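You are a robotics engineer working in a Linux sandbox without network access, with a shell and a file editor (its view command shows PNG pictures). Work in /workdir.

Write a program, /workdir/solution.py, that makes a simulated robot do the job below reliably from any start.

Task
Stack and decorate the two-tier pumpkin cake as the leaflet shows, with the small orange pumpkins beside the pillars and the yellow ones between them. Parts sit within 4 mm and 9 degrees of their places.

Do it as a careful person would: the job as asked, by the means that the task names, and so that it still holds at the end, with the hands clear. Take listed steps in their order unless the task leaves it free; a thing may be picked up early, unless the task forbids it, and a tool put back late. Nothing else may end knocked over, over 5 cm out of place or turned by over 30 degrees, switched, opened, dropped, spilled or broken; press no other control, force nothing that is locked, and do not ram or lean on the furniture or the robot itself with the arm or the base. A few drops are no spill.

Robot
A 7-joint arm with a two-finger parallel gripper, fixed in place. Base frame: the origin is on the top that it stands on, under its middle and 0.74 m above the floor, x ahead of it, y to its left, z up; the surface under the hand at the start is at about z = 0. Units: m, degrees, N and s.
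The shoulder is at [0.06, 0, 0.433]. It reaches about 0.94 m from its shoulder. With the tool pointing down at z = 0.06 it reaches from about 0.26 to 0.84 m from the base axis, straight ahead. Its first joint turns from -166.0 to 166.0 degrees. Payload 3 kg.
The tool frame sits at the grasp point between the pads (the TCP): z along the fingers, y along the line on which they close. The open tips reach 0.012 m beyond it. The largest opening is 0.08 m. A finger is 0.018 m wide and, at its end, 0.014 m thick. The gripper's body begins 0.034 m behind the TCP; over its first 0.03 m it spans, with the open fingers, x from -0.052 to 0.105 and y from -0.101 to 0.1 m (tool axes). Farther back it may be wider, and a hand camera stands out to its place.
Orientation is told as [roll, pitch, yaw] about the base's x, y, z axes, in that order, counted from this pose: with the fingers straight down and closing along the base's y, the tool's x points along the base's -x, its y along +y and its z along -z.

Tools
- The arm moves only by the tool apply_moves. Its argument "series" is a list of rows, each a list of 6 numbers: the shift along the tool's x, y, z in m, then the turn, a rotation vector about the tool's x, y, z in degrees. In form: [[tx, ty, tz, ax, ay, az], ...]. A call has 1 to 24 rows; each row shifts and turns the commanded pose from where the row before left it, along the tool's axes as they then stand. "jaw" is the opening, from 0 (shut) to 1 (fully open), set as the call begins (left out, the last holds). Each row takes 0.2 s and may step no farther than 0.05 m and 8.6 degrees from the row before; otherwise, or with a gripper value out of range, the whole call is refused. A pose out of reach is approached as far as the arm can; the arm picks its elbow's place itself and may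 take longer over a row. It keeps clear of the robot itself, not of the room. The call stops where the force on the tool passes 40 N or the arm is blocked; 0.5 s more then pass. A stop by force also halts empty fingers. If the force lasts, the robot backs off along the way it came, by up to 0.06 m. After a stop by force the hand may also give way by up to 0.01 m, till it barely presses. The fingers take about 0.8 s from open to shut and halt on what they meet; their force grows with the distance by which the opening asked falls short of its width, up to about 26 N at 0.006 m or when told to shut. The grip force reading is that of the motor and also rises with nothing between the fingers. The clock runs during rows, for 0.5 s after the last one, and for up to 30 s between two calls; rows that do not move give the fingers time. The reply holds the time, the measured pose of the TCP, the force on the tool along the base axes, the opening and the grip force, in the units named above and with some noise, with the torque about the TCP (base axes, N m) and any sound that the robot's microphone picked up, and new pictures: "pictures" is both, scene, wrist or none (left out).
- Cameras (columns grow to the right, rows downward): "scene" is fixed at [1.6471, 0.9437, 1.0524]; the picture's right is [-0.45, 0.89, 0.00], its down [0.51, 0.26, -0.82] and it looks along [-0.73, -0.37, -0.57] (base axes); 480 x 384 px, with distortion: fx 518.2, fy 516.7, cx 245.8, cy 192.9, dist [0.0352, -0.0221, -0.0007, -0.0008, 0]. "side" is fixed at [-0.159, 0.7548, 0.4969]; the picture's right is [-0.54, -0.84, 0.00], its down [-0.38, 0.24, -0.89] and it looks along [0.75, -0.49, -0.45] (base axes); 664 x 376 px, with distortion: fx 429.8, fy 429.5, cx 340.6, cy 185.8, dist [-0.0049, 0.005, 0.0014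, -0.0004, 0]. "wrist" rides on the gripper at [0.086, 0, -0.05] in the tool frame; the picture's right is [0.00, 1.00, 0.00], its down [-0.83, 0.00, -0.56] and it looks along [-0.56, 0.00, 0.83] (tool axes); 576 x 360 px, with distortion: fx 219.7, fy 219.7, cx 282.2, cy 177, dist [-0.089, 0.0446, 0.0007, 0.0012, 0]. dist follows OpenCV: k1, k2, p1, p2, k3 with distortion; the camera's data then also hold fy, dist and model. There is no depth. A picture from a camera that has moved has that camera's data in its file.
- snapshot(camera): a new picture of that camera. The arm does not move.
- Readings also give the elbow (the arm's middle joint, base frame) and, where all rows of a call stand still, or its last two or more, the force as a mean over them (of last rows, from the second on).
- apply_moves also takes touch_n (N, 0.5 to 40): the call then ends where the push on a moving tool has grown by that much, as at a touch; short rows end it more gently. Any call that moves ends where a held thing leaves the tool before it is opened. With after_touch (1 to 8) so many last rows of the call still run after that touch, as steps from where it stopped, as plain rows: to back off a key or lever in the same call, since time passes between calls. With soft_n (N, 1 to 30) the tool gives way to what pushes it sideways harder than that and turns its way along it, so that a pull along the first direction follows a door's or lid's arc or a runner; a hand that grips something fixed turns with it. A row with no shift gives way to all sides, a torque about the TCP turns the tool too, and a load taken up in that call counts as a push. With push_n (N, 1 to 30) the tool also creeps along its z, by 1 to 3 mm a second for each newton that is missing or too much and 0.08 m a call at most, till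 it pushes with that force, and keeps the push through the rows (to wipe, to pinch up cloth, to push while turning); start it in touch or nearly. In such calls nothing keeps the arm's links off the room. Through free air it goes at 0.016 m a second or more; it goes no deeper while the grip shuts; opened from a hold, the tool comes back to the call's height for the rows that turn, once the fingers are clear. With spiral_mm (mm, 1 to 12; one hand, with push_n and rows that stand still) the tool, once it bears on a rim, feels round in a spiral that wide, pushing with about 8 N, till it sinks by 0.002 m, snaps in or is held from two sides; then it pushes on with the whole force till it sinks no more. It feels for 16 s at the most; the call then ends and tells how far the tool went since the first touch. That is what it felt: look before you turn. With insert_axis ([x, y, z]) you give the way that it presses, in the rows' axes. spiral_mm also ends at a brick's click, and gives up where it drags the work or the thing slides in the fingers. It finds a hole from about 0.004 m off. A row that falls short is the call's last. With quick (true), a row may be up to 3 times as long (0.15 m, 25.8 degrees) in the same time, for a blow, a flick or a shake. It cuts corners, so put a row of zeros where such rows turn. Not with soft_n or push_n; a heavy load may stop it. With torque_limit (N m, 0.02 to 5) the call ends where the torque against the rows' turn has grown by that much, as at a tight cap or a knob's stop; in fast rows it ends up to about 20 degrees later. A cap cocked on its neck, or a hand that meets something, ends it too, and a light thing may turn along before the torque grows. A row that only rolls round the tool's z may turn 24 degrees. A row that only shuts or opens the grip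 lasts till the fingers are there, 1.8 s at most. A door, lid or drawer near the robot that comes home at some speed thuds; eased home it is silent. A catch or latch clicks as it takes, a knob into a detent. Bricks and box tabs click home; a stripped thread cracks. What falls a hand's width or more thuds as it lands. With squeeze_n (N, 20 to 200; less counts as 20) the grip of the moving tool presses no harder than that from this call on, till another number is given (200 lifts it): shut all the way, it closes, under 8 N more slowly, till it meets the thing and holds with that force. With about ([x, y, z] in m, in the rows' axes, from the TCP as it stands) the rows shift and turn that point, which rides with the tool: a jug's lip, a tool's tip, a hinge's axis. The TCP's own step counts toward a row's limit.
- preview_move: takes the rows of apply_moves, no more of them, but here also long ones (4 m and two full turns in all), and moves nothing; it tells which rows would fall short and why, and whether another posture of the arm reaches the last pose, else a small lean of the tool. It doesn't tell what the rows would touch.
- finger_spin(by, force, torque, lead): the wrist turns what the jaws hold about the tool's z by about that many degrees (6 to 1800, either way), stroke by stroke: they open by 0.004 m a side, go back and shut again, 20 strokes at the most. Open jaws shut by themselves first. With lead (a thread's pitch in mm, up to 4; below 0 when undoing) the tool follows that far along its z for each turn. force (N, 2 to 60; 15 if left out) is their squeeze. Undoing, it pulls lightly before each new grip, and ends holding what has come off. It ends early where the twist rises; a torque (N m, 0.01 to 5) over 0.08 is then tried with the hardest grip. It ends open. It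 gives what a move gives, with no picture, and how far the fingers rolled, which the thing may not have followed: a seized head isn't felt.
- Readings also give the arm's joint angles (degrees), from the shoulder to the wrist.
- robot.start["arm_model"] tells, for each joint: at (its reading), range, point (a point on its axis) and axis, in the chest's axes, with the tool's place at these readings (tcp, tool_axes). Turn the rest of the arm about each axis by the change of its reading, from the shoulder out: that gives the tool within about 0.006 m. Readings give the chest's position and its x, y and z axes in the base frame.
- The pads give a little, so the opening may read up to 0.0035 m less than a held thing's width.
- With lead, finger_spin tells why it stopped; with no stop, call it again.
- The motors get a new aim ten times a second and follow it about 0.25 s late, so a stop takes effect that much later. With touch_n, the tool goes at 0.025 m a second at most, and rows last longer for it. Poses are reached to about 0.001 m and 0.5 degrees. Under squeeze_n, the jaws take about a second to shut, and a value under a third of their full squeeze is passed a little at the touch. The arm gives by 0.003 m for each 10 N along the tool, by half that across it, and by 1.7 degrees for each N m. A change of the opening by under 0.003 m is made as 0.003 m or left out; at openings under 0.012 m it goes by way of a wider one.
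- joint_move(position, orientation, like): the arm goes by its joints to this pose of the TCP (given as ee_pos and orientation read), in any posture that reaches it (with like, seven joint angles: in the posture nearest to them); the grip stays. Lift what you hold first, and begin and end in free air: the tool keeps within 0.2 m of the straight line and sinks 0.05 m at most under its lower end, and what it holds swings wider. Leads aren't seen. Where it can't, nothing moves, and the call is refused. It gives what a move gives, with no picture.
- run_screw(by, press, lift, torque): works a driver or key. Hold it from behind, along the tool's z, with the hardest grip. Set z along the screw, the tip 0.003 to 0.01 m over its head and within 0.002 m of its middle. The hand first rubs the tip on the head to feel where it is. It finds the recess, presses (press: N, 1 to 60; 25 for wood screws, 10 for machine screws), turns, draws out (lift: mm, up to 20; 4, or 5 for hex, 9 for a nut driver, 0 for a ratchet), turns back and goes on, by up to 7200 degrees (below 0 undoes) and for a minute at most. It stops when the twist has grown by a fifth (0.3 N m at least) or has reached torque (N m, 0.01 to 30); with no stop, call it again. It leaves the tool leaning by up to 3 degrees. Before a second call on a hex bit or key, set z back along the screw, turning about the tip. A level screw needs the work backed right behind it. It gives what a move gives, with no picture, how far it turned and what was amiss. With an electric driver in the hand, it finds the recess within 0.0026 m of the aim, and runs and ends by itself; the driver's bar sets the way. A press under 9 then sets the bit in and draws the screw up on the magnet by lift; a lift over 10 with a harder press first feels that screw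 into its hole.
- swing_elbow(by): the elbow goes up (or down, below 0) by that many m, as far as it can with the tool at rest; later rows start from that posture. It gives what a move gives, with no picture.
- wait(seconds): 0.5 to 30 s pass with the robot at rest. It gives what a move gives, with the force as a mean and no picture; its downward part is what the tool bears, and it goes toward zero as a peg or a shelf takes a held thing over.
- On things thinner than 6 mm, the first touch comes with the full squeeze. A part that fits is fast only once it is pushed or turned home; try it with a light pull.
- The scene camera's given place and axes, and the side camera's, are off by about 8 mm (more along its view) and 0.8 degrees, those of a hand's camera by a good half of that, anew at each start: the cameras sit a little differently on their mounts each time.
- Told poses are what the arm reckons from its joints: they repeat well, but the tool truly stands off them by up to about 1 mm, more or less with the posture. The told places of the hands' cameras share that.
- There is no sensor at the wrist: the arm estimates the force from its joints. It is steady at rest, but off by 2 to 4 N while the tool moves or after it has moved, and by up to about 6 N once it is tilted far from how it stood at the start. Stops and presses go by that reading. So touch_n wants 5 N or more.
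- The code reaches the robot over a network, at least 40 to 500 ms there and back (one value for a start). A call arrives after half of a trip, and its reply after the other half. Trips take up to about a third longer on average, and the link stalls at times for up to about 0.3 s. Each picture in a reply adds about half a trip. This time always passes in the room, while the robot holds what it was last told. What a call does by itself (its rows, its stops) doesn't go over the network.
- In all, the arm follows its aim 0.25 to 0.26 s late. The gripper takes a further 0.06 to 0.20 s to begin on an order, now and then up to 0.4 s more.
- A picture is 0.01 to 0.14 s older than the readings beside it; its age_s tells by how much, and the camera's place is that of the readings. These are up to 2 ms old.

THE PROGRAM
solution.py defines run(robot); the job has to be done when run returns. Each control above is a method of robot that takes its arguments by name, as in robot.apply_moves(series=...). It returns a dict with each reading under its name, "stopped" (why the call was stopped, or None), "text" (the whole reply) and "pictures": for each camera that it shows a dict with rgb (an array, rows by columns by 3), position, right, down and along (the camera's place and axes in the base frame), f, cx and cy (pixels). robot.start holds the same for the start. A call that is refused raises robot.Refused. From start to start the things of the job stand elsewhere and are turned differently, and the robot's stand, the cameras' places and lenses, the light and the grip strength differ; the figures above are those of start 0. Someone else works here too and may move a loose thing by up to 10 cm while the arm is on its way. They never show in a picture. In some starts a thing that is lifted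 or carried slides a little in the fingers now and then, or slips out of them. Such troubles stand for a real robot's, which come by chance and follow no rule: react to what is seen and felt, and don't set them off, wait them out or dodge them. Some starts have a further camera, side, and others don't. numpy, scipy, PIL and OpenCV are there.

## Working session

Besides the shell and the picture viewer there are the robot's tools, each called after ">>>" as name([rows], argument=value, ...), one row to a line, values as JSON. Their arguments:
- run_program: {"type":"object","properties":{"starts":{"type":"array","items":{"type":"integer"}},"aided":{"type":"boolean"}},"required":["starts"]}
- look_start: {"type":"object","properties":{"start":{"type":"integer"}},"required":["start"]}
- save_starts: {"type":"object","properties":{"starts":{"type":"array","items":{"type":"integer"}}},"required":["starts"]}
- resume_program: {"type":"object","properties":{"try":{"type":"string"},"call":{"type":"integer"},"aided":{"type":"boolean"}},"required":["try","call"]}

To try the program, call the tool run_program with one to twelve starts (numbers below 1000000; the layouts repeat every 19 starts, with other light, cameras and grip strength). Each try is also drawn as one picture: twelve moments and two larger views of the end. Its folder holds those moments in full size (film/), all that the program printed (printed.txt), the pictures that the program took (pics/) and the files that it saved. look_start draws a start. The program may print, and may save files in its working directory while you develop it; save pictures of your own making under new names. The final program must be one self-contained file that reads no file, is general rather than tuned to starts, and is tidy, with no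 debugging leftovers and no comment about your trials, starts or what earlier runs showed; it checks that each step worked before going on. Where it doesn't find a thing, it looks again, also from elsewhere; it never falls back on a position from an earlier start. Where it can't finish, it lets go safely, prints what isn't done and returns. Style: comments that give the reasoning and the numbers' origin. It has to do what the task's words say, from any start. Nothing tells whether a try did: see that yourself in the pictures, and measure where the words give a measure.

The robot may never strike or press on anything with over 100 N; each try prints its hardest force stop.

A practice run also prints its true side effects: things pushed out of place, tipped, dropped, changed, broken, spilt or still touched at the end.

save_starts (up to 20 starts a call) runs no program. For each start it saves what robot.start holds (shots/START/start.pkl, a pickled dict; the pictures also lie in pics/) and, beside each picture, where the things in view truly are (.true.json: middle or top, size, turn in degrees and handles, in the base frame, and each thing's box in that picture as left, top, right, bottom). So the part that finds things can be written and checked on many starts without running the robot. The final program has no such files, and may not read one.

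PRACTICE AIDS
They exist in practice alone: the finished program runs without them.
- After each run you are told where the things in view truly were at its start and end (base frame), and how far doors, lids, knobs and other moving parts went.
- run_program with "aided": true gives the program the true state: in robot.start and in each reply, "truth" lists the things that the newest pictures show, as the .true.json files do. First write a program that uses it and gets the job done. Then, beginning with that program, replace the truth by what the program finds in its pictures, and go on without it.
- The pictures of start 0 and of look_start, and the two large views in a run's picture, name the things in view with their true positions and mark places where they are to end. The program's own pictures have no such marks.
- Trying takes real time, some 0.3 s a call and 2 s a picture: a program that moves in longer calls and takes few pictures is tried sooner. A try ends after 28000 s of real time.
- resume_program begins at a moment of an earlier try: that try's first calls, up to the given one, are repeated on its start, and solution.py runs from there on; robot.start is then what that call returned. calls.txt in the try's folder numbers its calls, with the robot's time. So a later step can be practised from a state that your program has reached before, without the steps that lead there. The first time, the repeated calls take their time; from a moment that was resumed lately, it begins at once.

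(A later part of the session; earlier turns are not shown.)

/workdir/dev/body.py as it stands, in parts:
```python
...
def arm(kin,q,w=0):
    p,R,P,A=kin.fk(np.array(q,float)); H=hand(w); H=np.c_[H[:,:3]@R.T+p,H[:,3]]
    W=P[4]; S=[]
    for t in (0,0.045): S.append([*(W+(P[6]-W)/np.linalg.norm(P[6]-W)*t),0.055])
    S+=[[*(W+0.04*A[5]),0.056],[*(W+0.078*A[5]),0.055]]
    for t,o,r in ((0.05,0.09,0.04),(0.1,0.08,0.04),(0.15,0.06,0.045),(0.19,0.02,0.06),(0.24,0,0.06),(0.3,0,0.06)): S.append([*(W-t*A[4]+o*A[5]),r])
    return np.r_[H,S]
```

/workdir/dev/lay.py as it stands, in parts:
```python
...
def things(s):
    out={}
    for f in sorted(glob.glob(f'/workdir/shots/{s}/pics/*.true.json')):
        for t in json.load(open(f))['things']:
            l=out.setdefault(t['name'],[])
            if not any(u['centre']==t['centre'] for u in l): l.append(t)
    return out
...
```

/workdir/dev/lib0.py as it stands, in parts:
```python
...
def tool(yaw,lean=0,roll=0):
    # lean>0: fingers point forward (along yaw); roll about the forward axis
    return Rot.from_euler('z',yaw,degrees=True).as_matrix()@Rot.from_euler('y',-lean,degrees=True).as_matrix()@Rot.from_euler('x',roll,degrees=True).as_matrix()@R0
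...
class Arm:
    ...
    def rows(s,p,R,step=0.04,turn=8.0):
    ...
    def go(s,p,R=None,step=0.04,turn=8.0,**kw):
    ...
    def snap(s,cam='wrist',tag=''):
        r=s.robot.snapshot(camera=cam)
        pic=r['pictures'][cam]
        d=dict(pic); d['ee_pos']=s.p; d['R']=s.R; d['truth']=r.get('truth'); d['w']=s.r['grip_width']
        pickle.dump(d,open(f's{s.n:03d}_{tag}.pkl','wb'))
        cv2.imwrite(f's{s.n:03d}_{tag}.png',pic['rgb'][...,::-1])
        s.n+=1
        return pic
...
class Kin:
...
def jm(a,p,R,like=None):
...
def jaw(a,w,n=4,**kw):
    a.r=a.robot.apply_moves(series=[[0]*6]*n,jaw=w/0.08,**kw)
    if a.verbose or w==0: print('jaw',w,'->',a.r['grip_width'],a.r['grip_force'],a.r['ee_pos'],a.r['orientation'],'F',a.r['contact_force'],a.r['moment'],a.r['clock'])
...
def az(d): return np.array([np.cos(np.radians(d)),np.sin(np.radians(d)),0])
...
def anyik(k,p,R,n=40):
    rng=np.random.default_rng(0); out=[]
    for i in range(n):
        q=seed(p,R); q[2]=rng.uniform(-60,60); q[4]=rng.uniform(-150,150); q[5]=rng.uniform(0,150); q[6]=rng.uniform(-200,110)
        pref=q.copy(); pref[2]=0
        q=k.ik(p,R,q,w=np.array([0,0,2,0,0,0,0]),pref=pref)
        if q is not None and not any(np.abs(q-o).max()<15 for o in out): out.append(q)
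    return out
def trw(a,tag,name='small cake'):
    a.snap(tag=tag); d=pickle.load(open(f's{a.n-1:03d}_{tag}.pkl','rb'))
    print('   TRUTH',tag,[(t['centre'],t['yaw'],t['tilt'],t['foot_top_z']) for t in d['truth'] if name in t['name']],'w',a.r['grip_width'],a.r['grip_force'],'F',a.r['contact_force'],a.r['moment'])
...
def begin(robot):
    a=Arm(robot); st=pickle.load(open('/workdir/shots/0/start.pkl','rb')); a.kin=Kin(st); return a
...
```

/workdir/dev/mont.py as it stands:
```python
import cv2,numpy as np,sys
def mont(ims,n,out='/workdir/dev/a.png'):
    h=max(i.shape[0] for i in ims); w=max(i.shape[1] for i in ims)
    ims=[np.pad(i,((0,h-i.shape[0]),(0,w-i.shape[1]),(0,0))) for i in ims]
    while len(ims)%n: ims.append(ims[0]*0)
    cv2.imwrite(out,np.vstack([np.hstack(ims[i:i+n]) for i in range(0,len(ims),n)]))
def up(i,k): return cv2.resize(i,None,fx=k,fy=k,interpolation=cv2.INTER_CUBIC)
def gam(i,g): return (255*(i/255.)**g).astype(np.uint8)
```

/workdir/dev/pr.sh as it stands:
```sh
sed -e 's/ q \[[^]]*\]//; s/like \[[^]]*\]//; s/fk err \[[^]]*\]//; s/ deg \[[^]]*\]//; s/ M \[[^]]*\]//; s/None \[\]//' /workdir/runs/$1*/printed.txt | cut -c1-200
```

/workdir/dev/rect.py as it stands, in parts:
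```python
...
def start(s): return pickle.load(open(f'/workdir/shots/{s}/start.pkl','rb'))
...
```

View /workdir/dev/a.png

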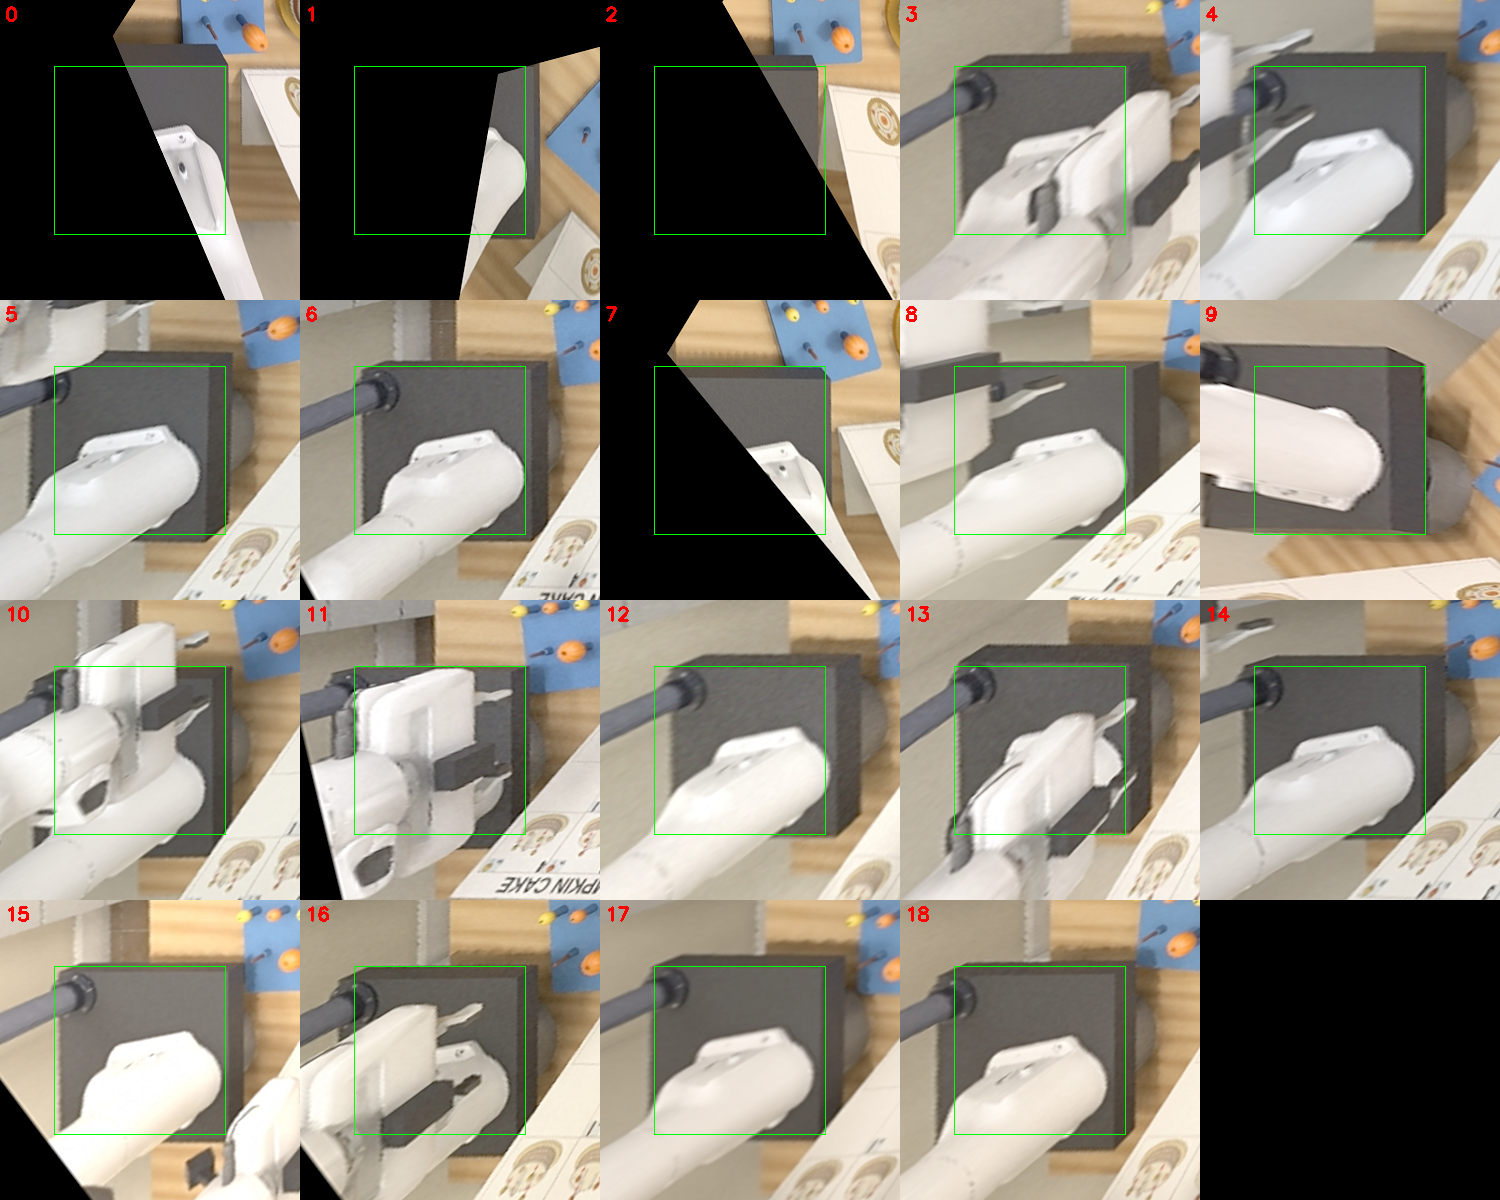

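```bash
cd /workdir/dev; python -c "
from rect import *
for s in range(19):
    st=start(s); print(s,st['chest position'],st['joint angles'],list(st['pictures']),np.round(st['pictures']['scene']['position'],2))
print(st['arm_model']); print(st['pictures']['wrist'].keys()); print(st['text'])
"; cat /workdir/runs/028_start0/solution.py | tail -n 28 | head -n 8
```

```text
0 [-0.0001, -0.0001, 0.433] [-38.7, -4.4, 35.9, 146.4, 4.3, 37.2, -6.4] ['scene', 'wrist', 'side'] [1.65 0.94 1.05]
1 [-0.0001, 0.0003, 0.4331] [-32.2, -12.8, -0.9, 152.5, -0.4, 40.4, -32.8] ['scene', 'wrist', 'side'] [0.4  0.52 0.74]
2 [0.0002, 0.0, 0.4331] [-7.2, -16.6, 6.7, 153.3, 2.8, 43.2, -2.8] ['scene', 'wrist', 'side'] [-0.09  0.79  0.69]
3 [0.0001, 0.0001, 0.433] [33.8, 7.2, 0.5, 135.2, -0.1, 37.6, 34.4] ['scene', 'wrist', 'side'] [0.98 0.78 0.68]
4 [0.0, 0.0, 0.433] [55.9, 2.5, 0.1, 133.9, -0.1, 43.5, 56.1] ['scene', 'wrist', 'side'] [1.05 0.78 0.64]
5 [-0.0, -0.0, 0.4331] [63.6, 8.9, 0.3, 132.8, -0.1, 38.3, 63.7] ['scene', 'wrist', 'side'] [1.05 0.66 0.75]
6 [-0.0, 0.0001, 0.433] [-7.4, -29.3, 1.1, 159.8, 0.7, 49.5, -7.0] ['scene', 'wrist', 'side'] [0.93 0.62 0.84]
7 [-0.0001, -0.0, 0.433] [12.3, -13.5, 2.3, 149.8, 0.8, 43.8, 14.0] ['scene', 'wrist', 'side'] [-0.36  0.84  0.96]
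8 [-0.0001, 0.0, 0.433] [44.2, 2.2, 0.3, 132.0, 0.0, 45.8, 44.6] ['scene', 'wrist', 'side'] [1.14 0.52 0.67]
9 [-0.0002, 0.0002, 0.4331] [28.1, -10.9, 3.6, 139.7, 0.9, 51.3, 31.0] ['scene', 'wrist', 'side'] [ 1.26 -0.28  0.62]
10 [-0.0001, -0.0001, 0.4329] [49.4, 0.6, 0.2, 134.7, 0.0, 44.7, 49.6] ['scene', 'wrist', 'side'] [1.21 0.86 1.01]
11 [-0.0, 0.0002, 0.433] [29.2, -15.2, 2.1, 144.8, 0.8, 50.3, 30.8] ['scene', 'wrist', 'side'] [1.01 0.48 0.87]
12 [0.0002, 0.0001, 0.4331] [-0.3, -18.7, -0.1, 153.3, 0.0, 45.3, -0.4] ['scene', 'wrist', 'side'] [1.06 0.72 0.65]
13 [0.0001, 0.0001, 0.4329] [42.7, 2.9, 0.3, 132.6, 0.0, 44.5, 43.0] ['scene', 'wrist', 'side'] [1.16 1.06 0.83]
14 [0.0001, -0.0, 0.4331] [68.8, -2.3, 1.8, 143.7, 0.1, 38.6, 70.5] ['scene', 'wrist', 'side'] [1.14 0.62 0.75]
15 [-0.0001, -0.0001, 0.4328] [13.1, -9.7, 1.7, 151.1, 0.5, 38.6, 14.5] ['scene', 'wrist', 'side'] [0.92 0.65 0.88]
16 [-0.0, -0.0001, 0.4329] [43.5, -13.7, 1.5, 153.0, 0.5, 40.7, 44.5] ['scene', 'wrist', 'side'] [0.97 0.73 0.75]
17 [-0.0002, 0.0, 0.4329] [-0.5, -13.3, -2.5, 143.0, -0.8, 50.3, -2.5] ['scene', 'wrist', 'side'] [1.33 0.84 0.9 ]
18 [-0.0, -0.0, 0.4328] [-44.3, -7.7, 37.6, 150.6, 7.9, 35.7, -13.5] ['scene', 'wrist', 'side'] [0.98 0.74 0.74]
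{'at': [-44.33, -7.69, 37.6, 150.62, 7.94, 35.69, -13.46], 'range': [[-164.0, 164.0], [-99.0, 99.0], [-164.0, 164.0], [6.0, 174.0], [-164.0, 164.0], [-33.0, 179.0], [-209.0, 119.0]], 'point': [[0.06, 0.0, 0.0], [0.06, 0.0, 0.0], [0.0298, 0.0295, 0.3132], [0.1113, 0.0203, 0.3219], [0.3966, -0.0364, 0.0581], [0.3966, -0.0364, 0.0581], [0.4823, -0.057, -0.0488]], 'axis': [[0.0, 0.0, 1.0], [0.6988, 0.7153, 0.0], [-0.0957, 0.0935, 0.991], [0.1212, 0.9893, -0.0816], [0.5682, -0.1365, -0.8115], [0.2325, 0.9726, -0.0009], [0.001, -0.0011, -1.0]], 'slides': [False, False, False, False, False, False, False], 'tcp': [0.4824, -0.0571, -0.1488], 'tool_axes': [[-1.0, -0.0002, -0.001], [-0.0002, 1.0, -0.0011], [0.001, -0.0011, -1.0]]}
dict_keys(['position', 'right', 'down', 'along', 'f', 'cx', 'cy', 'fy', 'dist', 'model', 'age_s', 'rgb'])
clock: 0.0
ee_pos: [0.4824, -0.0571, 0.2839]
orientation: [-0.1, -0.1, 0.0]
contact_force: [0.0, 0.0, 0.0]
moment: [0.0, 0.0, 0.0]
grip_width: 0.08
grip_force: 0.1
joint angles: [-44.3, -7.7, 37.6, 150.6, 7.9, 35.7, -13.5]
elbow: [0.1109, 0.0201, 0.755]
chest position: [-0.0, -0.0, 0.4328]
chest axes: [[1.0, 0.0, 0.0], [0.0, 1.0, 0.0], [0.0, 0.0, 1.0]]
    jaw(a,0.08); a.go(a.p+0.1*Z)
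    jm(a,T-0.04*g+z+0.12*Z,R)
    a.go(T-0.04*g+z+0.04*Z,R,step=0.02); a.go(T-0.04*g+z,R,step=0.008)
    a.go(T+(S-0.034)*g+z,R,step=0.003); a.go(T-0.035*g+z,R); a.go(T-0.035*g+z+0.12*Z,R)
    C=T+S*g; sh=S*g@e
    def pose(al,th,w,d,o=0.017,drop=0):
        R,u,n=side_tool(phi,th,sg); al=np.radians(al); L=0.098+sh-d
        rim=C+(-0.03-sh+L*np.cos(al))*e+(0.052+L*np.sin(al)-drop)*Z
```

```bash
cd /workdir; cat > dev/plan0.py <<'EOF'
def box_points(lo,hi,step=0.014):
    ax=[np.linspace(l,h,max(2,int(np.ceil((h-l)/step))+1)) for l,h in zip(lo,hi)]
    g=np.stack(np.meshgrid(*ax,indexing='ij'),-1).reshape(-1,3)
    return g[((g==lo)|(g==hi)).any(1)]
def hand(w):
    S=[]
    def add(P,r): S.extend([*p,r] for p in P)
    add(box_points([-0.012,-0.092,-0.094],[0.012,0.092,-0.046]),0.01)
    add(box_points([-0.02,-0.092,-0.094],[0.02,0.092,-0.07]),0.011)
    add(box_points([-0.05,-0.018,-0.075],[-0.03,0.018,-0.037]),0.002)
    add(box_points([0.03,-0.02,-0.075],[0.103,0.02,-0.037]),0.002)
    add([[0,0,z] for z in (-0.125,-0.15,-0.18,-0.21,-0.245)],0.047)
    add([[-0.035,-0.035,-0.127],[-0.05,-0.05,-0.125]],0.026)
    add([[0,y,-0.112] for y in (0.05,0.07,0.09)],0.012)
    for s in (-1,1):
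        add([[0,s*(w/2+0.007),z] for z in (0.003,-0.005)],0.009); add([[0,s*(w/2+0.012),-0.015],[0,s*(w/2+0.016),-0.028]],0.011)
    return np.array(S)
def clear(S,cyl,boxes):
    P,r=S[:,:3],S[:,3]; d=9
    for x,y,rr,z0,z1 in cyl:
        a=np.hypot(P[:,0]-x,P[:,1]-y)-rr; b=np.maximum(P[:,2]-z1,z0-P[:,2])
        d=min(d,(np.hypot(np.maximum(a,0),np.maximum(b,0))+np.minimum(np.maximum(a,b),0)-r).min())
    for c,R,h in boxes:
        q=np.abs((P-c)@R)-h; d=min(d,(np.linalg.norm(np.maximum(q,0),axis=1)+np.minimum(q.max(1),0)-r).min())
    return d
STAND=(np.array([-0.019,0.0485,0.085]),np.eye(3),np.array([0.171,0.1685,0.015]))
def placed(H,p,R): return np.c_[H[:,:3]@R.T+p,H[:,3]]
def truth(a,name):
    out=[]
    for c in ('wrist','side','scene'):
        r=a.robot.snapshot(camera=c); out+=[(t['centre'],t['yaw'],t['tilt'],t['foot_top_z']) for t in r['truth'] if name in t['name']]
        if out: return out
EOF
cd dev; cat > t.py <<'EOF'
from lib0 import *; exec(open('plan0.py').read())
from rect import start; from lay import things
k=Kin(start(0)); K=np.array([0.465,0.255,0])
cyl=[(*(K+0.045*az(h))[:2],0.008,0,0.127) for h in (30,150,270)]
pump={h:(*(K+0.081*az(h))[:2],0.0125,0,0.101) for h in range(30,360,60)}
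H=hand(0.036)
for h in (30,90):
  print('hole',h)
  for lean in (-30,-15,0,15,30):
    print(lean,[ (y,int(1e3*clear(placed(H,K+0.081*az(h)+0.093*Z,tool(h+y,lean)),cyl+[v for g,v in pump.items() if g!=h],[]))) for y in range(0,181,20)])
H=hand(0.025)
for s in (0,14,17,2):
  t=things(s); c=np.array(t['cinnamon stick'][0]['centre']); c[2]=0.048
  print('cin',s,c)
  for lean in (-60,-45,-30,30,45,60):
    print(lean,[(y,d) for y in range(0,360,15) for d in [int(1e3*clear(placed(H,c,tool(y,lean)),[(0.2,0.2,0.3,0,0.012)],[STAND]))] if d>0])
EOF
python t.py
```

```text
hole 30
-30 [(0, 20), (20, 17), (40, 9), (60, 0), (80, -5), (100, -13), (120, -14), (140, -10), (160, -10), (180, -10)]
-15 [(0, 10), (20, 10), (40, 7), (60, 1), (80, -7), (100, -17), (120, -7), (140, -2), (160, -2), (180, -3)]
0 [(0, 1), (20, 1), (40, 1), (60, 0), (80, -12), (100, -12), (120, 0), (140, 1), (160, 1), (180, 1)]
15 [(0, -2), (20, -4), (40, -2), (60, -7), (80, -17), (100, -7), (120, 1), (140, 7), (160, 10), (180, 10)]
30 [(0, -10), (20, -10), (40, -10), (60, -14), (80, -13), (100, -5), (120, 0), (140, 9), (160, 17), (180, 20)]
hole 90
-30 [(0, 34), (20, 30), (40, 16), (60, 1), (80, -10), (100, -2), (120, 3), (140, -7), (160, -8), (180, 5)]
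-15 [(0, 20), (20, 17), (40, 8), (60, 0), (80, -2), (100, 8), (120, 3), (140, -2), (160, 0), (180, 10)]
0 [(0, 9), (20, 1), (40, 1), (60, 2), (80, 4), (100, 4), (120, 2), (140, 2), (160, 8), (180, 12)]
15 [(0, 2), (20, -3), (40, -5), (60, 1), (80, 5), (100, -2), (120, 0), (140, 8), (160, 24), (180, 23)]
30 [(0, -3), (20, -8), (40, -6), (60, -6), (80, -6), (100, -10), (120, 1), (140, 16), (160, 30), (180, 37)]
cin 0 [0.159 0.206 0.048]
-60 [(0, 9), (15, 9), (30, 9), (45, 8), (60, 5), (75, 2), (90, 1), (345, 5)]
-45 [(0, 3), (15, 2), (30, 2), (45, 1), (60, 1)]
-30 []
30 []
45 []
60 []
cin 14 [0.123 0.22  0.048]
-60 [(60, 1), (75, 6), (90, 9), (105, 1)]
-45 [(90, 1)]
-30 []
30 []
45 []
60 []
cin 17 [0.153 0.179 0.048]
-60 [(0, 9), (15, 5)]
-45 [(0, 1)]
-30 []
30 []
45 []
60 []
cin 2 [0.134 0.228 0.048]
-60 [(15, 1), (30, 1), (45, 4), (60, 9), (75, 9), (90, 9), (105, 9)]
-45 [(60, 1), (75, 2), (90, 6)]
-30 []
30 []
45 []
60 []
```

```bash
cd /workdir/dev; cat > t.py <<'EOF'
from lib0 import *; exec(open('plan0.py').read())
from rect import start; from lay import things
import body
k=Kin(start(0))
H=hand(0.025); nh=len(body.hand(0))
for s in (0,14,17,2,8,16,12,1):
  t=things(s); c=np.array(t['cinnamon stick'][0]['centre']); c[2]=0.048; K=t['large cake tier'][0]['centre']
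  cyl=[(0.2,0.2,0.5,0,0.012),(*K[:2],0.102,0,0.102),(*K[:2],0.068,0,0.132),(*K[:2],0.047,0,0.181),(*K[:2],0.022,0,0.216)]+[(*u['centre'][:2],0.009,0,0.034) for u in t['small sugar pumpkin']+t['large sugar pumpkin']]
  print('cin',s,c); out=[]
  for lean in (-70,-60,-50,-40,-20,0):
    for y in range(-45,135,15):
      R=tool(y,lean); d=clear(placed(H,c,R),cyl,[STAND])
      if d<0.002: continue
      for q in anyik(k,c,R,6):
        da=clear(body.arm(k,q)[nh:],cyl,[STAND]); m=min((q-k.lo).min(),(k.hi-q).min())
        out.append((min(d,da-0.005),lean,y,int(d*1e3),int(da*1e3),int(m),np.round(q).astype(int).tolist()))
  out.sort(reverse=True)
  for o in out[:5]: print('   ',o[1:])
EOF
time python t.py
```

```text
cin 0 [0.159 0.206 0.048]
    (-60, 30, 9, 76, 35, [52, 42, 0, 139, 22, 59, 0])
    (-60, 45, 8, 90, 36, [57, 42, 0, 137, 12, 60, 0])
    (-50, 0, 7, 89, 24, [47, 36, 0, 150, 51, 46, -6])
    (-50, 15, 5, 88, 26, [51, 37, 0, 148, 38, 47, -4])
    (-60, 60, 5, 87, 37, [63, 43, 0, 136, 3, 61, 0])
cin 14 [0.123 0.22  0.048]
    (-60, 75, 6, 91, 37, [74, 43, 0, 136, -1, 61, 0])
    (-60, 90, 4, 94, 37, [80, 42, 0, 137, -10, 61, 0])
    (-50, 90, 3, 87, 30, [56, 40, 17, 143, -29, 53, 13])
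    (-50, 90, 3, 87, 29, [79, 37, 0, 144, -12, 48, 0])
    (-50, 75, 2, 85, 30, [74, 37, 0, 144, -1, 49, 0])
cin 17 [0.153 0.179 0.048]
    (-50, 0, 2, 85, 21, [45, 36, -1, 153, 51, 44, -9])
    (-50, 15, 2, 82, 22, [49, 36, 0, 151, 38, 44, -6])
cin 2 [0.134 0.228 0.048]
    (-50, 90, 10, 92, 31, [77, 38, 0, 143, -13, 50, 0])
    (-60, 75, 8, 96, 39, [73, 43, 0, 134, -2, 62, 0])
    (-60, 60, 7, 93, 39, [68, 43, 0, 135, 7, 62, 0])
    (-50, 75, 6, 90, 31, [73, 38, 0, 142, -2, 50, 0])
    (-60, 105, 6, 97, 37, [84, 42, 0, 137, -21, 61, 0])
cin 8 [0.128 0.255 0.048]
    (-40, 90, 19, 102, 32, [25, 49, 40, 142, -54, 59, 30])
    (-40, 90, 19, 101, 28, [78, 34, 0, 146, -12, 40, 0])
    (-50, 60, 19, 104, 35, [71, 39, 0, 138, 10, 53, 1])
    (-50, 45, 19, 98, 34, [67, 38, 0, 140, 21, 52, 1])
    (-40, 105, 17, 100, 27, [81, 34, 0, 147, -25, 39, 1])
cin 16 [0.162 0.202 0.048]
    (-60, 30, 9, 73, 34, [51, 42, 0, 139, 21, 59, 0])
    (-50, 0, 7, 92, 24, [46, 36, 0, 150, 50, 46, -6])
    (-50, 15, 6, 89, 26, [50, 37, 0, 148, 37, 47, -4])
    (-60, 45, 6, 90, 36, [56, 42, 0, 138, 11, 60, 0])
    (-60, 60, 3, 86, 37, [62, 42, 0, 137, 2, 61, 0])
cin 12 [0.16  0.203 0.048]
    (-60, 30, 9, 81, 34, [51, 42, 0, 139, 22, 59, -1])
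    (-50, 0, 7, 90, 24, [47, 36, 0, 150, 51, 46, -6])
    (-60, 45, 6, 89, 36, [57, 42, 0, 138, 12, 60, 0])
    (-50, 15, 6, 88, 26, [50, 37, 0, 148, 38, 46, -4])
    (-60, 60, 4, 86, 37, [62, 42, 0, 137, 2, 61, 0])
cin 1 [0.235 0.028 0.048]
    (-40, 30, 24, 131, 15, [11, 32, 1, 159, -25, 29, 8])
    (-40, 30, 24, 129, 16, [-6, 34, 12, 157, -40, 34, 19])
    (-40, 15, 24, 132, 14, [10, 32, 0, 159, -7, 29, 2])
    (-40, 0, 24, 133, 14, [9, 32, -1, 159, 12, 29, -4])
    (-40, 45, 22, 126, 15, [13, 33, 1, 159, -41, 31, 13])
real	0m16.668s
user	0m16.112s
sys	0m0.131s
```

```bash
cd /workdir; cat dev/lib0.py dev/plan0.py > solution.py; cat >> solution.py <<'EOF'
def run(robot):
    a=begin(robot); K=np.array([0.465,0.255,0])
    P={'O':[(0.262,0.37),(0.133,0.365),(0.2,0.303)],'Y':[(0.198,0.368),(0.265,0.305),(0.135,0.3)]}
    left=P['O']+P['Y']; cyl=[(*(K+0.045*az(h))[:2],0.008,0,0.127) for h in (30,150,270)]+[(*K[:2],0.102,0,0.078),(0.244,0.21,0.022,0,0.068)]
    H=hand(0.04)
    a.go(a.p+0.05*Z)
    for p,h in zip(list(left),(30,150,270,90,210,330)):
        left.remove(p); g=np.array([*p,0.05]); obs=cyl+[(*o,0.0125,0,0.058) for o in left]
        yaw=max(range(-60,200,15),key=lambda y:min(0.015,clear(placed(H,g,tool(y,-15)),obs,[STAND]))-abs(y-60)*1e-5); R=tool(yaw,-15); print('yaw',yaw)
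        jm(a,g+0.1*Z,R); a.go(g+0.04*Z,R,jaw=0.5); 
        if h in(30,90): a.snap(tag='above')
        a.go(g,R,step=0.01); jaw(a,0)
        if h in(30,90): a.snap(tag='grip')
        a.go(g+0.03*Z,R,step=0.005); print('F',a.r['contact_force']); a.go(g+0.14*Z,R); trw(a,'held','small sugar') if h==30 else 0
        t=K+0.081*az(h)+0.093*Z; y=(h+(25 if h!=270 else 30)+90)%360-90; y=y-40 if h==210 else y; R=tool(y,-15)
        jm(a,t+0.09*Z,R); a.go(t+0.03*Z,R,step=0.02); a.snap(tag=f'over{h}'); print('F0',a.r['contact_force'])
        for dz in (0.022,0.016,0.008,0.003,0.0):
            r=a.go(t+dz*Z,R,step=0.003,touch_n=6); print(dz,a.r['contact_force'],a.p[2])
            if r['stopped']: a.snap(tag='stop'); break
        jaw(a,0.036); a.go(a.p+0.04*Z,step=0.01); a.snap(tag='set'); a.go(a.p+0.06*Z); cyl.append((*t[:2],0.0125,0,0.101))
EOF
```

```text
(no output)
```

>>> resume_program(try="006_start0", call=149, aided=true)

```text
start 0: the program ran to its end; ended at 327 s after 114 calls; force stops 0; side effects: none; picture: runs/056_start0/film.png
truly, at the start (base frame, m): cake pillar middle [0.684, 0.355, 0.07], turned -177.0 degrees; cake pillar middle [0.749, 0.358, 0.07], turned -177.0 degrees; cake pillar middle [0.814, 0.362, 0.07], turned -177.0 degrees; small sugar pumpkin middle [0.262, 0.37, 0.036], turned -178.0 degrees; small sugar pumpkin middle [0.198, 0.368, 0.036], turned -178.0 degrees; small sugar pumpkin middle [0.2, 0.303, 0.036], turned -178.0 degrees; small sugar pumpkin middle [0.265, 0.305, 0.036], turned -178.0 degrees; small sugar pumpkin middle [0.133, 0.365, 0.036], turned -178.0 degrees; small sugar pumpkin middle [0.135, 0.3, 0.036], turned -178.0 degrees; small cake tier middle [0.757, 0.209, 0.073], turned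 -177.0 degrees; large sugar pumpkin middle [0.244, 0.21, 0.041], turned -178.0 degrees; cinnamon stick middle [0.159, 0.206, 0.032], turned -178.0 degrees; cake leaflet middle [0.465, -0.025, 0.133], turned 180.0 degrees; large cake tier middle [0.465, 0.255, 0.039], turned -180.0 degrees
truly, at the end (base frame, m): cake pillar middle [0.503, 0.278, 0.07], turned -177.0 degrees; cake pillar middle [0.465, 0.21, 0.07], turned -177.0 degrees; cake pillar middle [0.426, 0.277, 0.07], turned -174.0 degrees; small sugar pumpkin middle [0.536, 0.295, 0.08], turned 178.0 degrees; small sugar pumpkin middle [0.465, 0.336, 0.08], turned -122.0 degrees; small sugar pumpkin middle [0.465, 0.173, 0.08], turned 63.0 degrees; small sugar pumpkin middle [0.394, 0.214, 0.08], turned -13.0 degrees; small sugar pumpkin middle [0.395, 0.295, 0.08], turned -62.0 degrees; small sugar pumpkin middle [0.535, 0.214, 0.08], turned 147.0 degrees; small cake tier middle [0.757, 0.209, 0.073], turned -177.0 degrees; large sugar pumpkin middle [0.244, 0.209, 0.041], turned -178.0 degrees; cinnamon stick middle [0.159, 0.206, 0.032], turned -178.0 degrees; large cake tier middle [0.465, 0.255, 0.039], turned -180.0 degrees; cake leaflet middle [0.465, -0.025, 0.133], turned 180.0 degrees; tier board middle [0.755, 0.243, 0.026], turned -177.0 degrees; decoration board middle [0.202, 0.258, 0.017], turned -178.0 degrees
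 [ 0.1 -0.6  0.1] deg [-0.1  0.   0.2] like [ 16.  13.   5. 145.  31.  28.  53.] q [16.4, 13.1, 5.1, 145.1, 30.4, 27.5, 53.5] fk err [ 0.1  0.  -0.1] F [-0.1, 1.3, 0.6] t 231.7 None
F0 [0.5, 0.1, 0.7]
0.022 [0.9, -0.2, 0.7] 0.1152
0.016 [-0.5, 1.9, 1.8] 0.1094
0.008 [-0.7, 1.6, 1.0] 0.1008
0.003 [0.9, 2.8, 1.6] 0.0961
0.0 [-0.2, 0.5, 2.3] 0.0935
yaw 60
jm [0.198 0.368 0.15 ] err [-0.4  0.   0.1] deg [-0.1 -0.   0.1] like [ 68.  16.   1. 146.   4.  32.   5.] q [66.3, 16.0, 2.5, 146.4, 2.8, 32.5, 6.1] fk err [0.2 0.1 0.4] F [1.1, -0.4, 1.8] t 246.4 None
jaw 0 -> 0.0241 26.4 [0.198, 0.3678, 0.0495] [-0.1, 15.0, 59.9] F [1.1, 0.1, 3.1] [0.18, 0.12, -0.06] 251.2
F [0.8, 0.4, 0.3]
jm [0.465 0.336 0.183] err [ 0.5 -0.3  0.3] deg [0.2 0.1 0. ] like [ 48.  23.  -6. 128. -21.  36. -55.] q [46.7, 23.1, -4.6, 127.8, -21.5, 35.6, -54.4] fk err [-0.2  0.3 -0. ] F [-0.7, 0.3, 0.5] t 257.3 None
F0 [0.2, 0.3, 1.3]
0.022 [0.8, -0.8, 1.9] 0.1146
0.016 [1.2, -1.4, 0.8] 0.1084
0.008 [1.0, -0.6, 2.1] 0.1013
0.003 [1.0, -0.4, 2.1] 0.0962
0.0 [0.7, -0.1, 5.0] 0.0938
yaw 30
jm [0.265 0.305 0.15 ] err [ 0.4 -0.1  0.4] deg [-0.  -0.4 -0.1] like [ 53.  13.   2. 152.  12.  29.  14.] q [53.3, 13.2, 1.7, 151.8, 11.7, 29.0, 14.2] fk err [-0.  -0.4 -0. ] F [1.8, 0.3, 1.7] t 271.8 None
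jaw 0 -> 0.0241 25.9 [0.2653, 0.3049, 0.05] [-0.2, 14.8, 29.9] F [1.3, 0.1, 2.6] [-0.02, 0.28, -0.1] 276.2
F [0.7, -0.7, 0.4]
jm [0.3949 0.2145 0.183 ] err [ 0.1 -0.4 -0.4] deg [ 0.2  0.  -0.2] like [  65.   11.  -25.  163.   19.   -7. -173.] q [64.2, 10.5, -25.0, 163.3, 15.2, -6.7, -170.0] fk err [ 0.1 -0.4  0.4] F [0.6, -0.6, 0.9] t 284.8 None
F0 [-0.8, -0.2, 1.8]
0.022 [-0.3, -0.5, 1.8] 0.1155
0.016 [1.1, 0.0, 1.1] 0.109
0.008 [3.0, 2.5, 3.2] 0.1015
0.003 [0.7, 1.2, 1.7] 0.0963
0.0 [1.4, 1.8, 2.0] 0.0939
yaw 30
jm [0.135 0.3   0.15 ] err [ 0.2 -0.1  0.1] deg [-0.1  0.2  0. ] like [ 72.   7.   3. 163.  27.  23.  19.] q [75.9, 7.5, 0.0, 162.5, 28.5, 23.2, 18.3] fk err [-0.2  0.2  0. ] F [1.5, -0.5, 1.0] t 302.2 None
jaw 0 -> 0.0238 26.0 [0.1351, 0.2997, 0.0495] [0.0, 15.2, 30.0] F [-0.1, -1.1, 2.7] [0.06, 0.14, -0.21] 306.7
F [0.8, -0.1, -0.1]
jm [0.5351 0.2145 0.183 ] err [ 0.8 -0.1  0.5] deg [-0.  -0.3 -0.2] like [ 21.  25.   2. 123.   8.  46.  21.] q [21.0, 24.9, 1.7, 122.7, 8.5, 45.7, 21.1] fk err [0.2 0.4 0.5] F [0.3, 0.5, 2.0] t 312.9 None
F0 [2.0, -0.4, 2.4]
0.022 [1.3, -0.7, 2.9] 0.1152
0.016 [1.2, -1.0, 2.5] 0.109
0.008 [2.1, -0.7, 2.2] 0.1011
0.003 [1.7, 0.3, 1.8] 0.0964
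0.0 [0.0, 0.2, 7.6] 0.094
```

```bash
cd /workdir/dev; python -c "
from mont import *
import glob
fs=sorted(glob.glob('../runs/056*/s0*.png')); print([f.split('/')[-1][:-4] for f in fs])
out=[]
for k in (0,1,2,3,4,11):
    i=cv2.imread(fs[k]); out.append(i[::-1,::-1])
mont(out,3)"
```

```text
['s000_above', 's001_grip', 's002_held', 's003_over30', 's004_set', 's005_over150', 's006_set', 's007_over270', 's008_set', 's009_above', 's010_grip', 's011_over90', 's012_set', 's013_over210', 's014_set', 's015_over330', 's016_set']
```

View /workdir/dev/a.png

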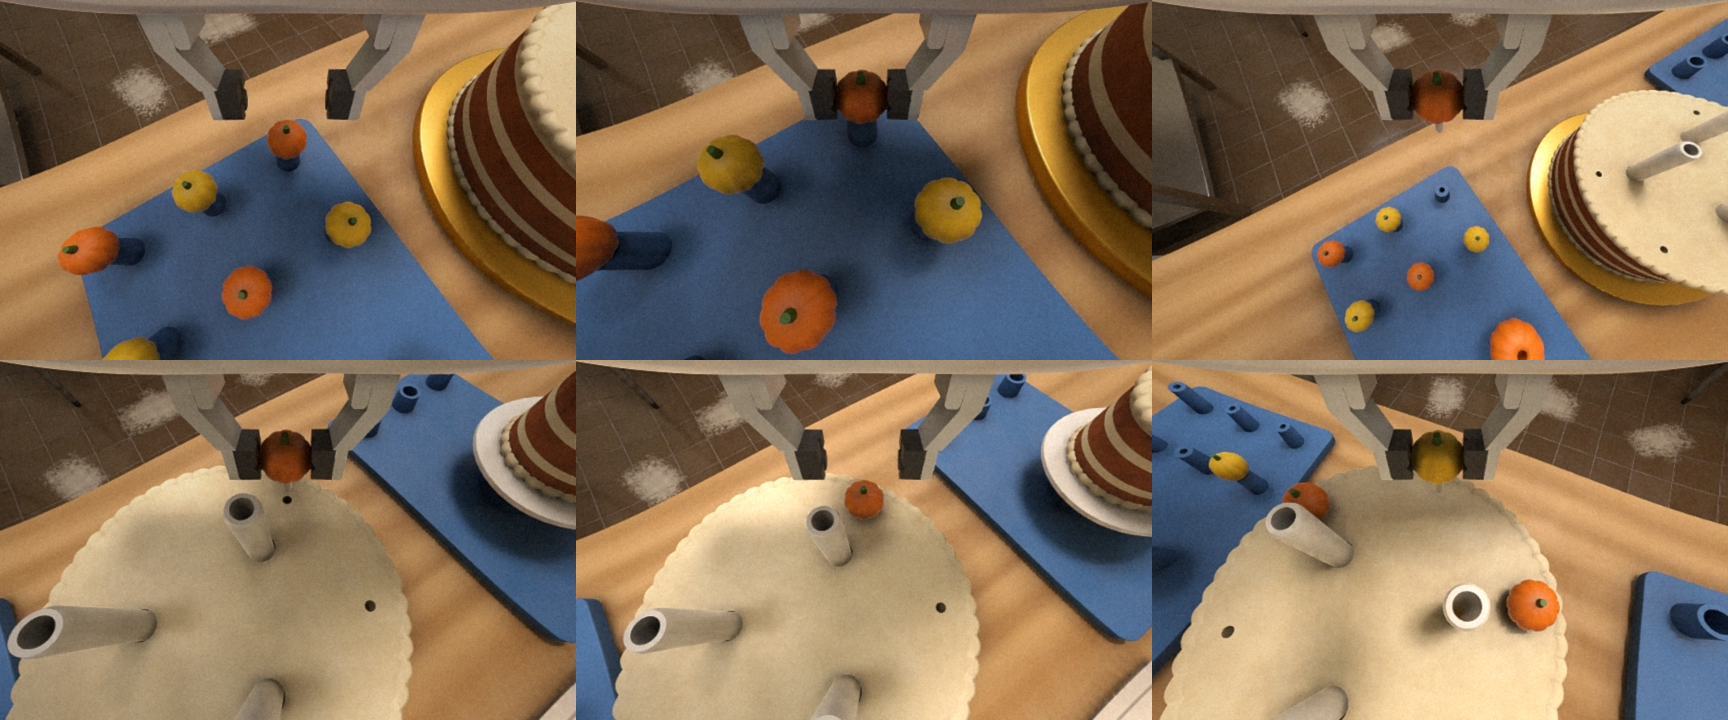

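```bash
cd /workdir; cat dev/lib0.py dev/plan0.py > solution.py; cat >> solution.py <<'EOF'
def run(robot):
    a=begin(robot); K=np.array([0.465,0.2555,0])
    a.go(a.p+0.1*Z)
    g=np.array([0.244,0.21,0.056]); R=tool(45,-15)
    jm(a,g+0.14*Z,R); a.go(g+0.06*Z,R,jaw=0.8); a.snap(tag='above')
    a.go(g,R,step=0.01); jaw(a,0); a.snap(tag='grip'); a.go(g+0.03*Z,R,step=0.005); a.go(g+0.22*Z,R)
    t=K+0.203*Z; R=tool(30,-15); jm(a,t+0.08*Z,R); a.go(t+0.03*Z,R,step=0.02); a.snap(tag='over')
    for dz in (0.022,0.016,0.008,0.003,0.0):
        r=a.go(t+dz*Z,R,step=0.003,touch_n=6); print(dz,a.r['contact_force'],a.p[2])
        if r['stopped']: a.snap(tag='stop'); break
    jaw(a,0.06); a.go(a.p+0.06*Z,step=0.01); trw(a,'set','large sugar'); a.go(a.p+0.04*Z)
    g=np.array([0.159,0.206,0.046]); R=tool(30,-60); u=R[:,2]
    jm(a,g-0.06*u+0.16*Z,R,like=np.array([52,42,0,139,22,59,0.])); a.go(g-0.05*u+0.02*Z,R,jaw=0.3); a.go(g-0.04*u,R); a.snap(tag='cin')
    print(robot.preview_move(series=a.rows(g,R))['text'])
    a.go(g,R,step=0.005); a.snap(tag='at'); a.snap('side','at'); jaw(a,0)
    a.go(g+0.016*Z,R,step=0.004); trw(a,'up16','cinn'); a.snap('side','up')
EOF
```

```text
(no output)
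```

>>> resume_program(try="055_start0", call=209, aided=true)

```text
start 0: the program ran to its end; ended at 277 s after 33 calls; force stops 0; side effects: cake stalk is still touched; picture: runs/057_start0/film.png
truly, at the start (base frame, m): cake pillar middle [0.684, 0.355, 0.07], turned -177.0 degrees; cake pillar middle [0.749, 0.358, 0.07], turned -177.0 degrees; cake pillar middle [0.814, 0.362, 0.07], turned -177.0 degrees; small sugar pumpkin middle [0.262, 0.37, 0.036], turned -178.0 degrees; small sugar pumpkin middle [0.198, 0.368, 0.036], turned -178.0 degrees; small sugar pumpkin middle [0.2, 0.303, 0.036], turned -178.0 degrees; small sugar pumpkin middle [0.265, 0.305, 0.036], turned -178.0 degrees; small sugar pumpkin middle [0.133, 0.365, 0.036], turned -178.0 degrees; small sugar pumpkin middle [0.135, 0.3, 0.036], turned -178.0 degrees; small cake tier middle [0.757, 0.209, 0.073], turned -177.0 degrees; large sugar pumpkin middle [0.244, 0.21, 0.041], turned -178.0 degrees; cinnamon stick middle [0.159, 0.206, 0.032], turned -178.0 degrees; cake leaflet middle [0.465, -0.025, 0.133], turned 180.0 degrees; large cake tier middle [0.465, 0.255, 0.039], turned -180.0 degrees
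truly, at the end (base frame, m): cake pillar middle [0.504, 0.278, 0.07], turned -177.0 degrees; cake pillar middle [0.426, 0.277, 0.07], turned -175.0 degrees; small sugar pumpkin middle [0.262, 0.37, 0.036], turned -178.0 degrees; small sugar pumpkin middle [0.198, 0.368, 0.036], turned -178.0 degrees; small sugar pumpkin middle [0.2, 0.303, 0.036], turned -178.0 degrees; small sugar pumpkin middle [0.265, 0.305, 0.036], turned -178.0 degrees; small sugar pumpkin middle [0.133, 0.365, 0.036], turned -178.0 degrees; small sugar pumpkin middle [0.135, 0.3, 0.036], turned -178.0 degrees; small cake tier middle [0.465, 0.256, 0.147], turned -180.0 degrees; large sugar pumpkin middle [0.465, 0.255, 0.186], turned 167.0 degrees; cinnamon stick middle [0.159, 0.205, 0.045], turned -178.0 degrees; decoration board middle [0.202, 0.258, 0.017], turned -178.0 degrees; large cake tier middle [0.465, 0.255, 0.039], turned 180.0 degrees; cake leaflet middle [0.465, -0.025, 0.133], turned 180.0 degrees
jm [0.244 0.21  0.196] err [0.2 0.1 0.2] deg [ 0.  -0.  -0.1] like [ 49.  -6.  -0. 168.   2.  34.   2.] q [46.2, -6.4, 2.5, 167.7, 2.3, 33.7, 1.7] fk err [-0.2  0.   0. ] F [0.9, -0.1, 0.9] t 240.6 None
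jaw 0 -> 0.0432 25.8 [0.2442, 0.2101, 0.0558] [0.0, 15.0, 44.9] F [-0.2, -1.4, 1.5] [0.08, 0.21, -0.04] 246.0
go [0.244 0.21  0.276] err mm [ -0.9  12.5 -10.4] deg [ 0.1 -0.4  0.1] F [-0.2, -0.5, 1.3] M [0.06, 0.02, -0.13] w 0.0432 26.1 q [ 48 -20   2 166   2  49   3] t 250.9 stopped in row 5: the arm was blocked (forearm on something outside); the commanded pose is now the measured one ['the forearm leant on something, up to 46 N']
jm [0.465  0.2555 0.283 ] err [ 0.4 -0.3 -0.1] deg [0.2 0.  0.2] like [ 32.   8.   0. 129.   1.  57.   2.] q [30.7, 8.3, 1.3, 129.3, 0.5, 57.2, 1.4] fk err [ 0.2 -0.   0.4] F [-0.5, 1.0, -0.5] t 253.0 None
0.022 [-0.7, -0.6, 1.4] 0.225
0.016 [0.0, -0.7, 1.4] 0.2193
0.008 [0.7, -0.4, 1.3] 0.2109
0.003 [0.7, -0.2, 1.7] 0.2058
0.0 [1.1, -0.1, 1.4] 0.2029
   TRUTH set [([0.465, 0.255, 0.186], 167.0, 0, [0.159, 0.213])] w 0.0605 0.0 F [1.7, -0.7, 0.8] [0.15, 0.28, -0.27]
jm [0.204 0.232 0.236] err [-0.1 -0.4  0.5] deg [ 0.2 -0.3  0.1] like [ 48.  13.  -1. 141.  15.  85.   7.] q [49.5, 12.4, -2.1, 141.2, 15.2, 85.1, 7.2] fk err [0.1 0.1 0.2] F [1.3, -1.1, -0.2] t 267.1 None
every row is in reach
jaw 0 -> 0.0061 25.5 [0.1596, 0.2062, 0.0466] [-0.1, 60.1, 30.1] F [1.5, -1.4, 3.6] [0.21, 0.14, -0.3] 274.8
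go [0.159 0.206 0.062] err mm [ 0.2 -0.5 -2.1] deg [-0.1  0.1  0.2] F [0.9, -2.3, -0.9] M [0.11, 0.29, -0.48] w 0.0061 26.2 q [ 50  40   1 140  20  60   1] t 276.3 None []
   TRUTH up16 [([0.159, 0.205, 0.045], -178.0, 0, [0.025, 0.065])] w 0.0061 26.2 F [0.9, -2.3, -0.9] [0.11, 0.29, -0.48]
```

```bash
cd /workdir/dev; sh pr.sh 057; python -c "
from mont import *
import glob
fs=sorted(glob.glob('../runs/057*/s0*.png')); print([f.split('/')[-1][:-4] for f in fs])
out=[]
for f in fs:
    i=cv2.imread(f); out.append(i[::-1,::-1][:300,90:490] if i.shape[1]==576 else up(i[176:376,397:664],1.5))
mont(out,4)"
```

```text
jm [0.244 0.21  0.196] err [0.2 0.1 0.2]   F [0.9, -0.1, 0.9] t 240.6 None
jaw 0 -> 0.0432 25.8 [0.2442, 0.2101, 0.0558] [0.0, 15.0, 44.9] F [-0.2, -1.4, 1.5] [0.08, 0.21, -0.04] 246.0
go [0.244 0.21  0.276] err mm [ -0.9  12.5 -10.4] F [-0.2, -0.5, 1.3] w 0.0432 26.1 t 250.9 stopped in row 5: the arm was blocked (forearm on something outside); the commanded pose is now the measured
jm [0.465  0.2555 0.283 ] err [ 0.4 -0.3 -0.1]   F [-0.5, 1.0, -0.5] t 253.0 None
0.022 [-0.7, -0.6, 1.4] 0.225
0.016 [0.0, -0.7, 1.4] 0.2193
0.008 [0.7, -0.4, 1.3] 0.2109
0.003 [0.7, -0.2, 1.7] 0.2058
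0.0 [1.1, -0.1, 1.4] 0.2029
   TRUTH set [([0.465, 0.255, 0.186], 167.0, 0, [0.159, 0.213])] w 0.0605 0.0 F [1.7, -0.7, 0.8] [0.15, 0.28, -0.27]
jm [0.204 0.232 0.236] err [-0.1 -0.4  0.5]   F [1.3, -1.1, -0.2] t 267.1 None
every row is in reach
jaw 0 -> 0.0061 25.5 [0.1596, 0.2062, 0.0466] [-0.1, 60.1, 30.1] F [1.5, -1.4, 3.6] [0.21, 0.14, -0.3] 274.8
go [0.159 0.206 0.062] err mm [ 0.2 -0.5 -2.1] F [0.9, -2.3, -0.9] w 0.0061 26.2 t 276.3 
   TRUTH up16 [([0.159, 0.205, 0.045], -178.0, 0, [0.025, 0.065])] w 0.0061 26.2 F [0.9, -2.3, -0.9] [0.11, 0.29, -0.48]
['s000_above', 's001_grip', 's002_over', 's003_set', 's004_cin', 's005_at', 's006_at', 's007_up16', 's008_up']
```

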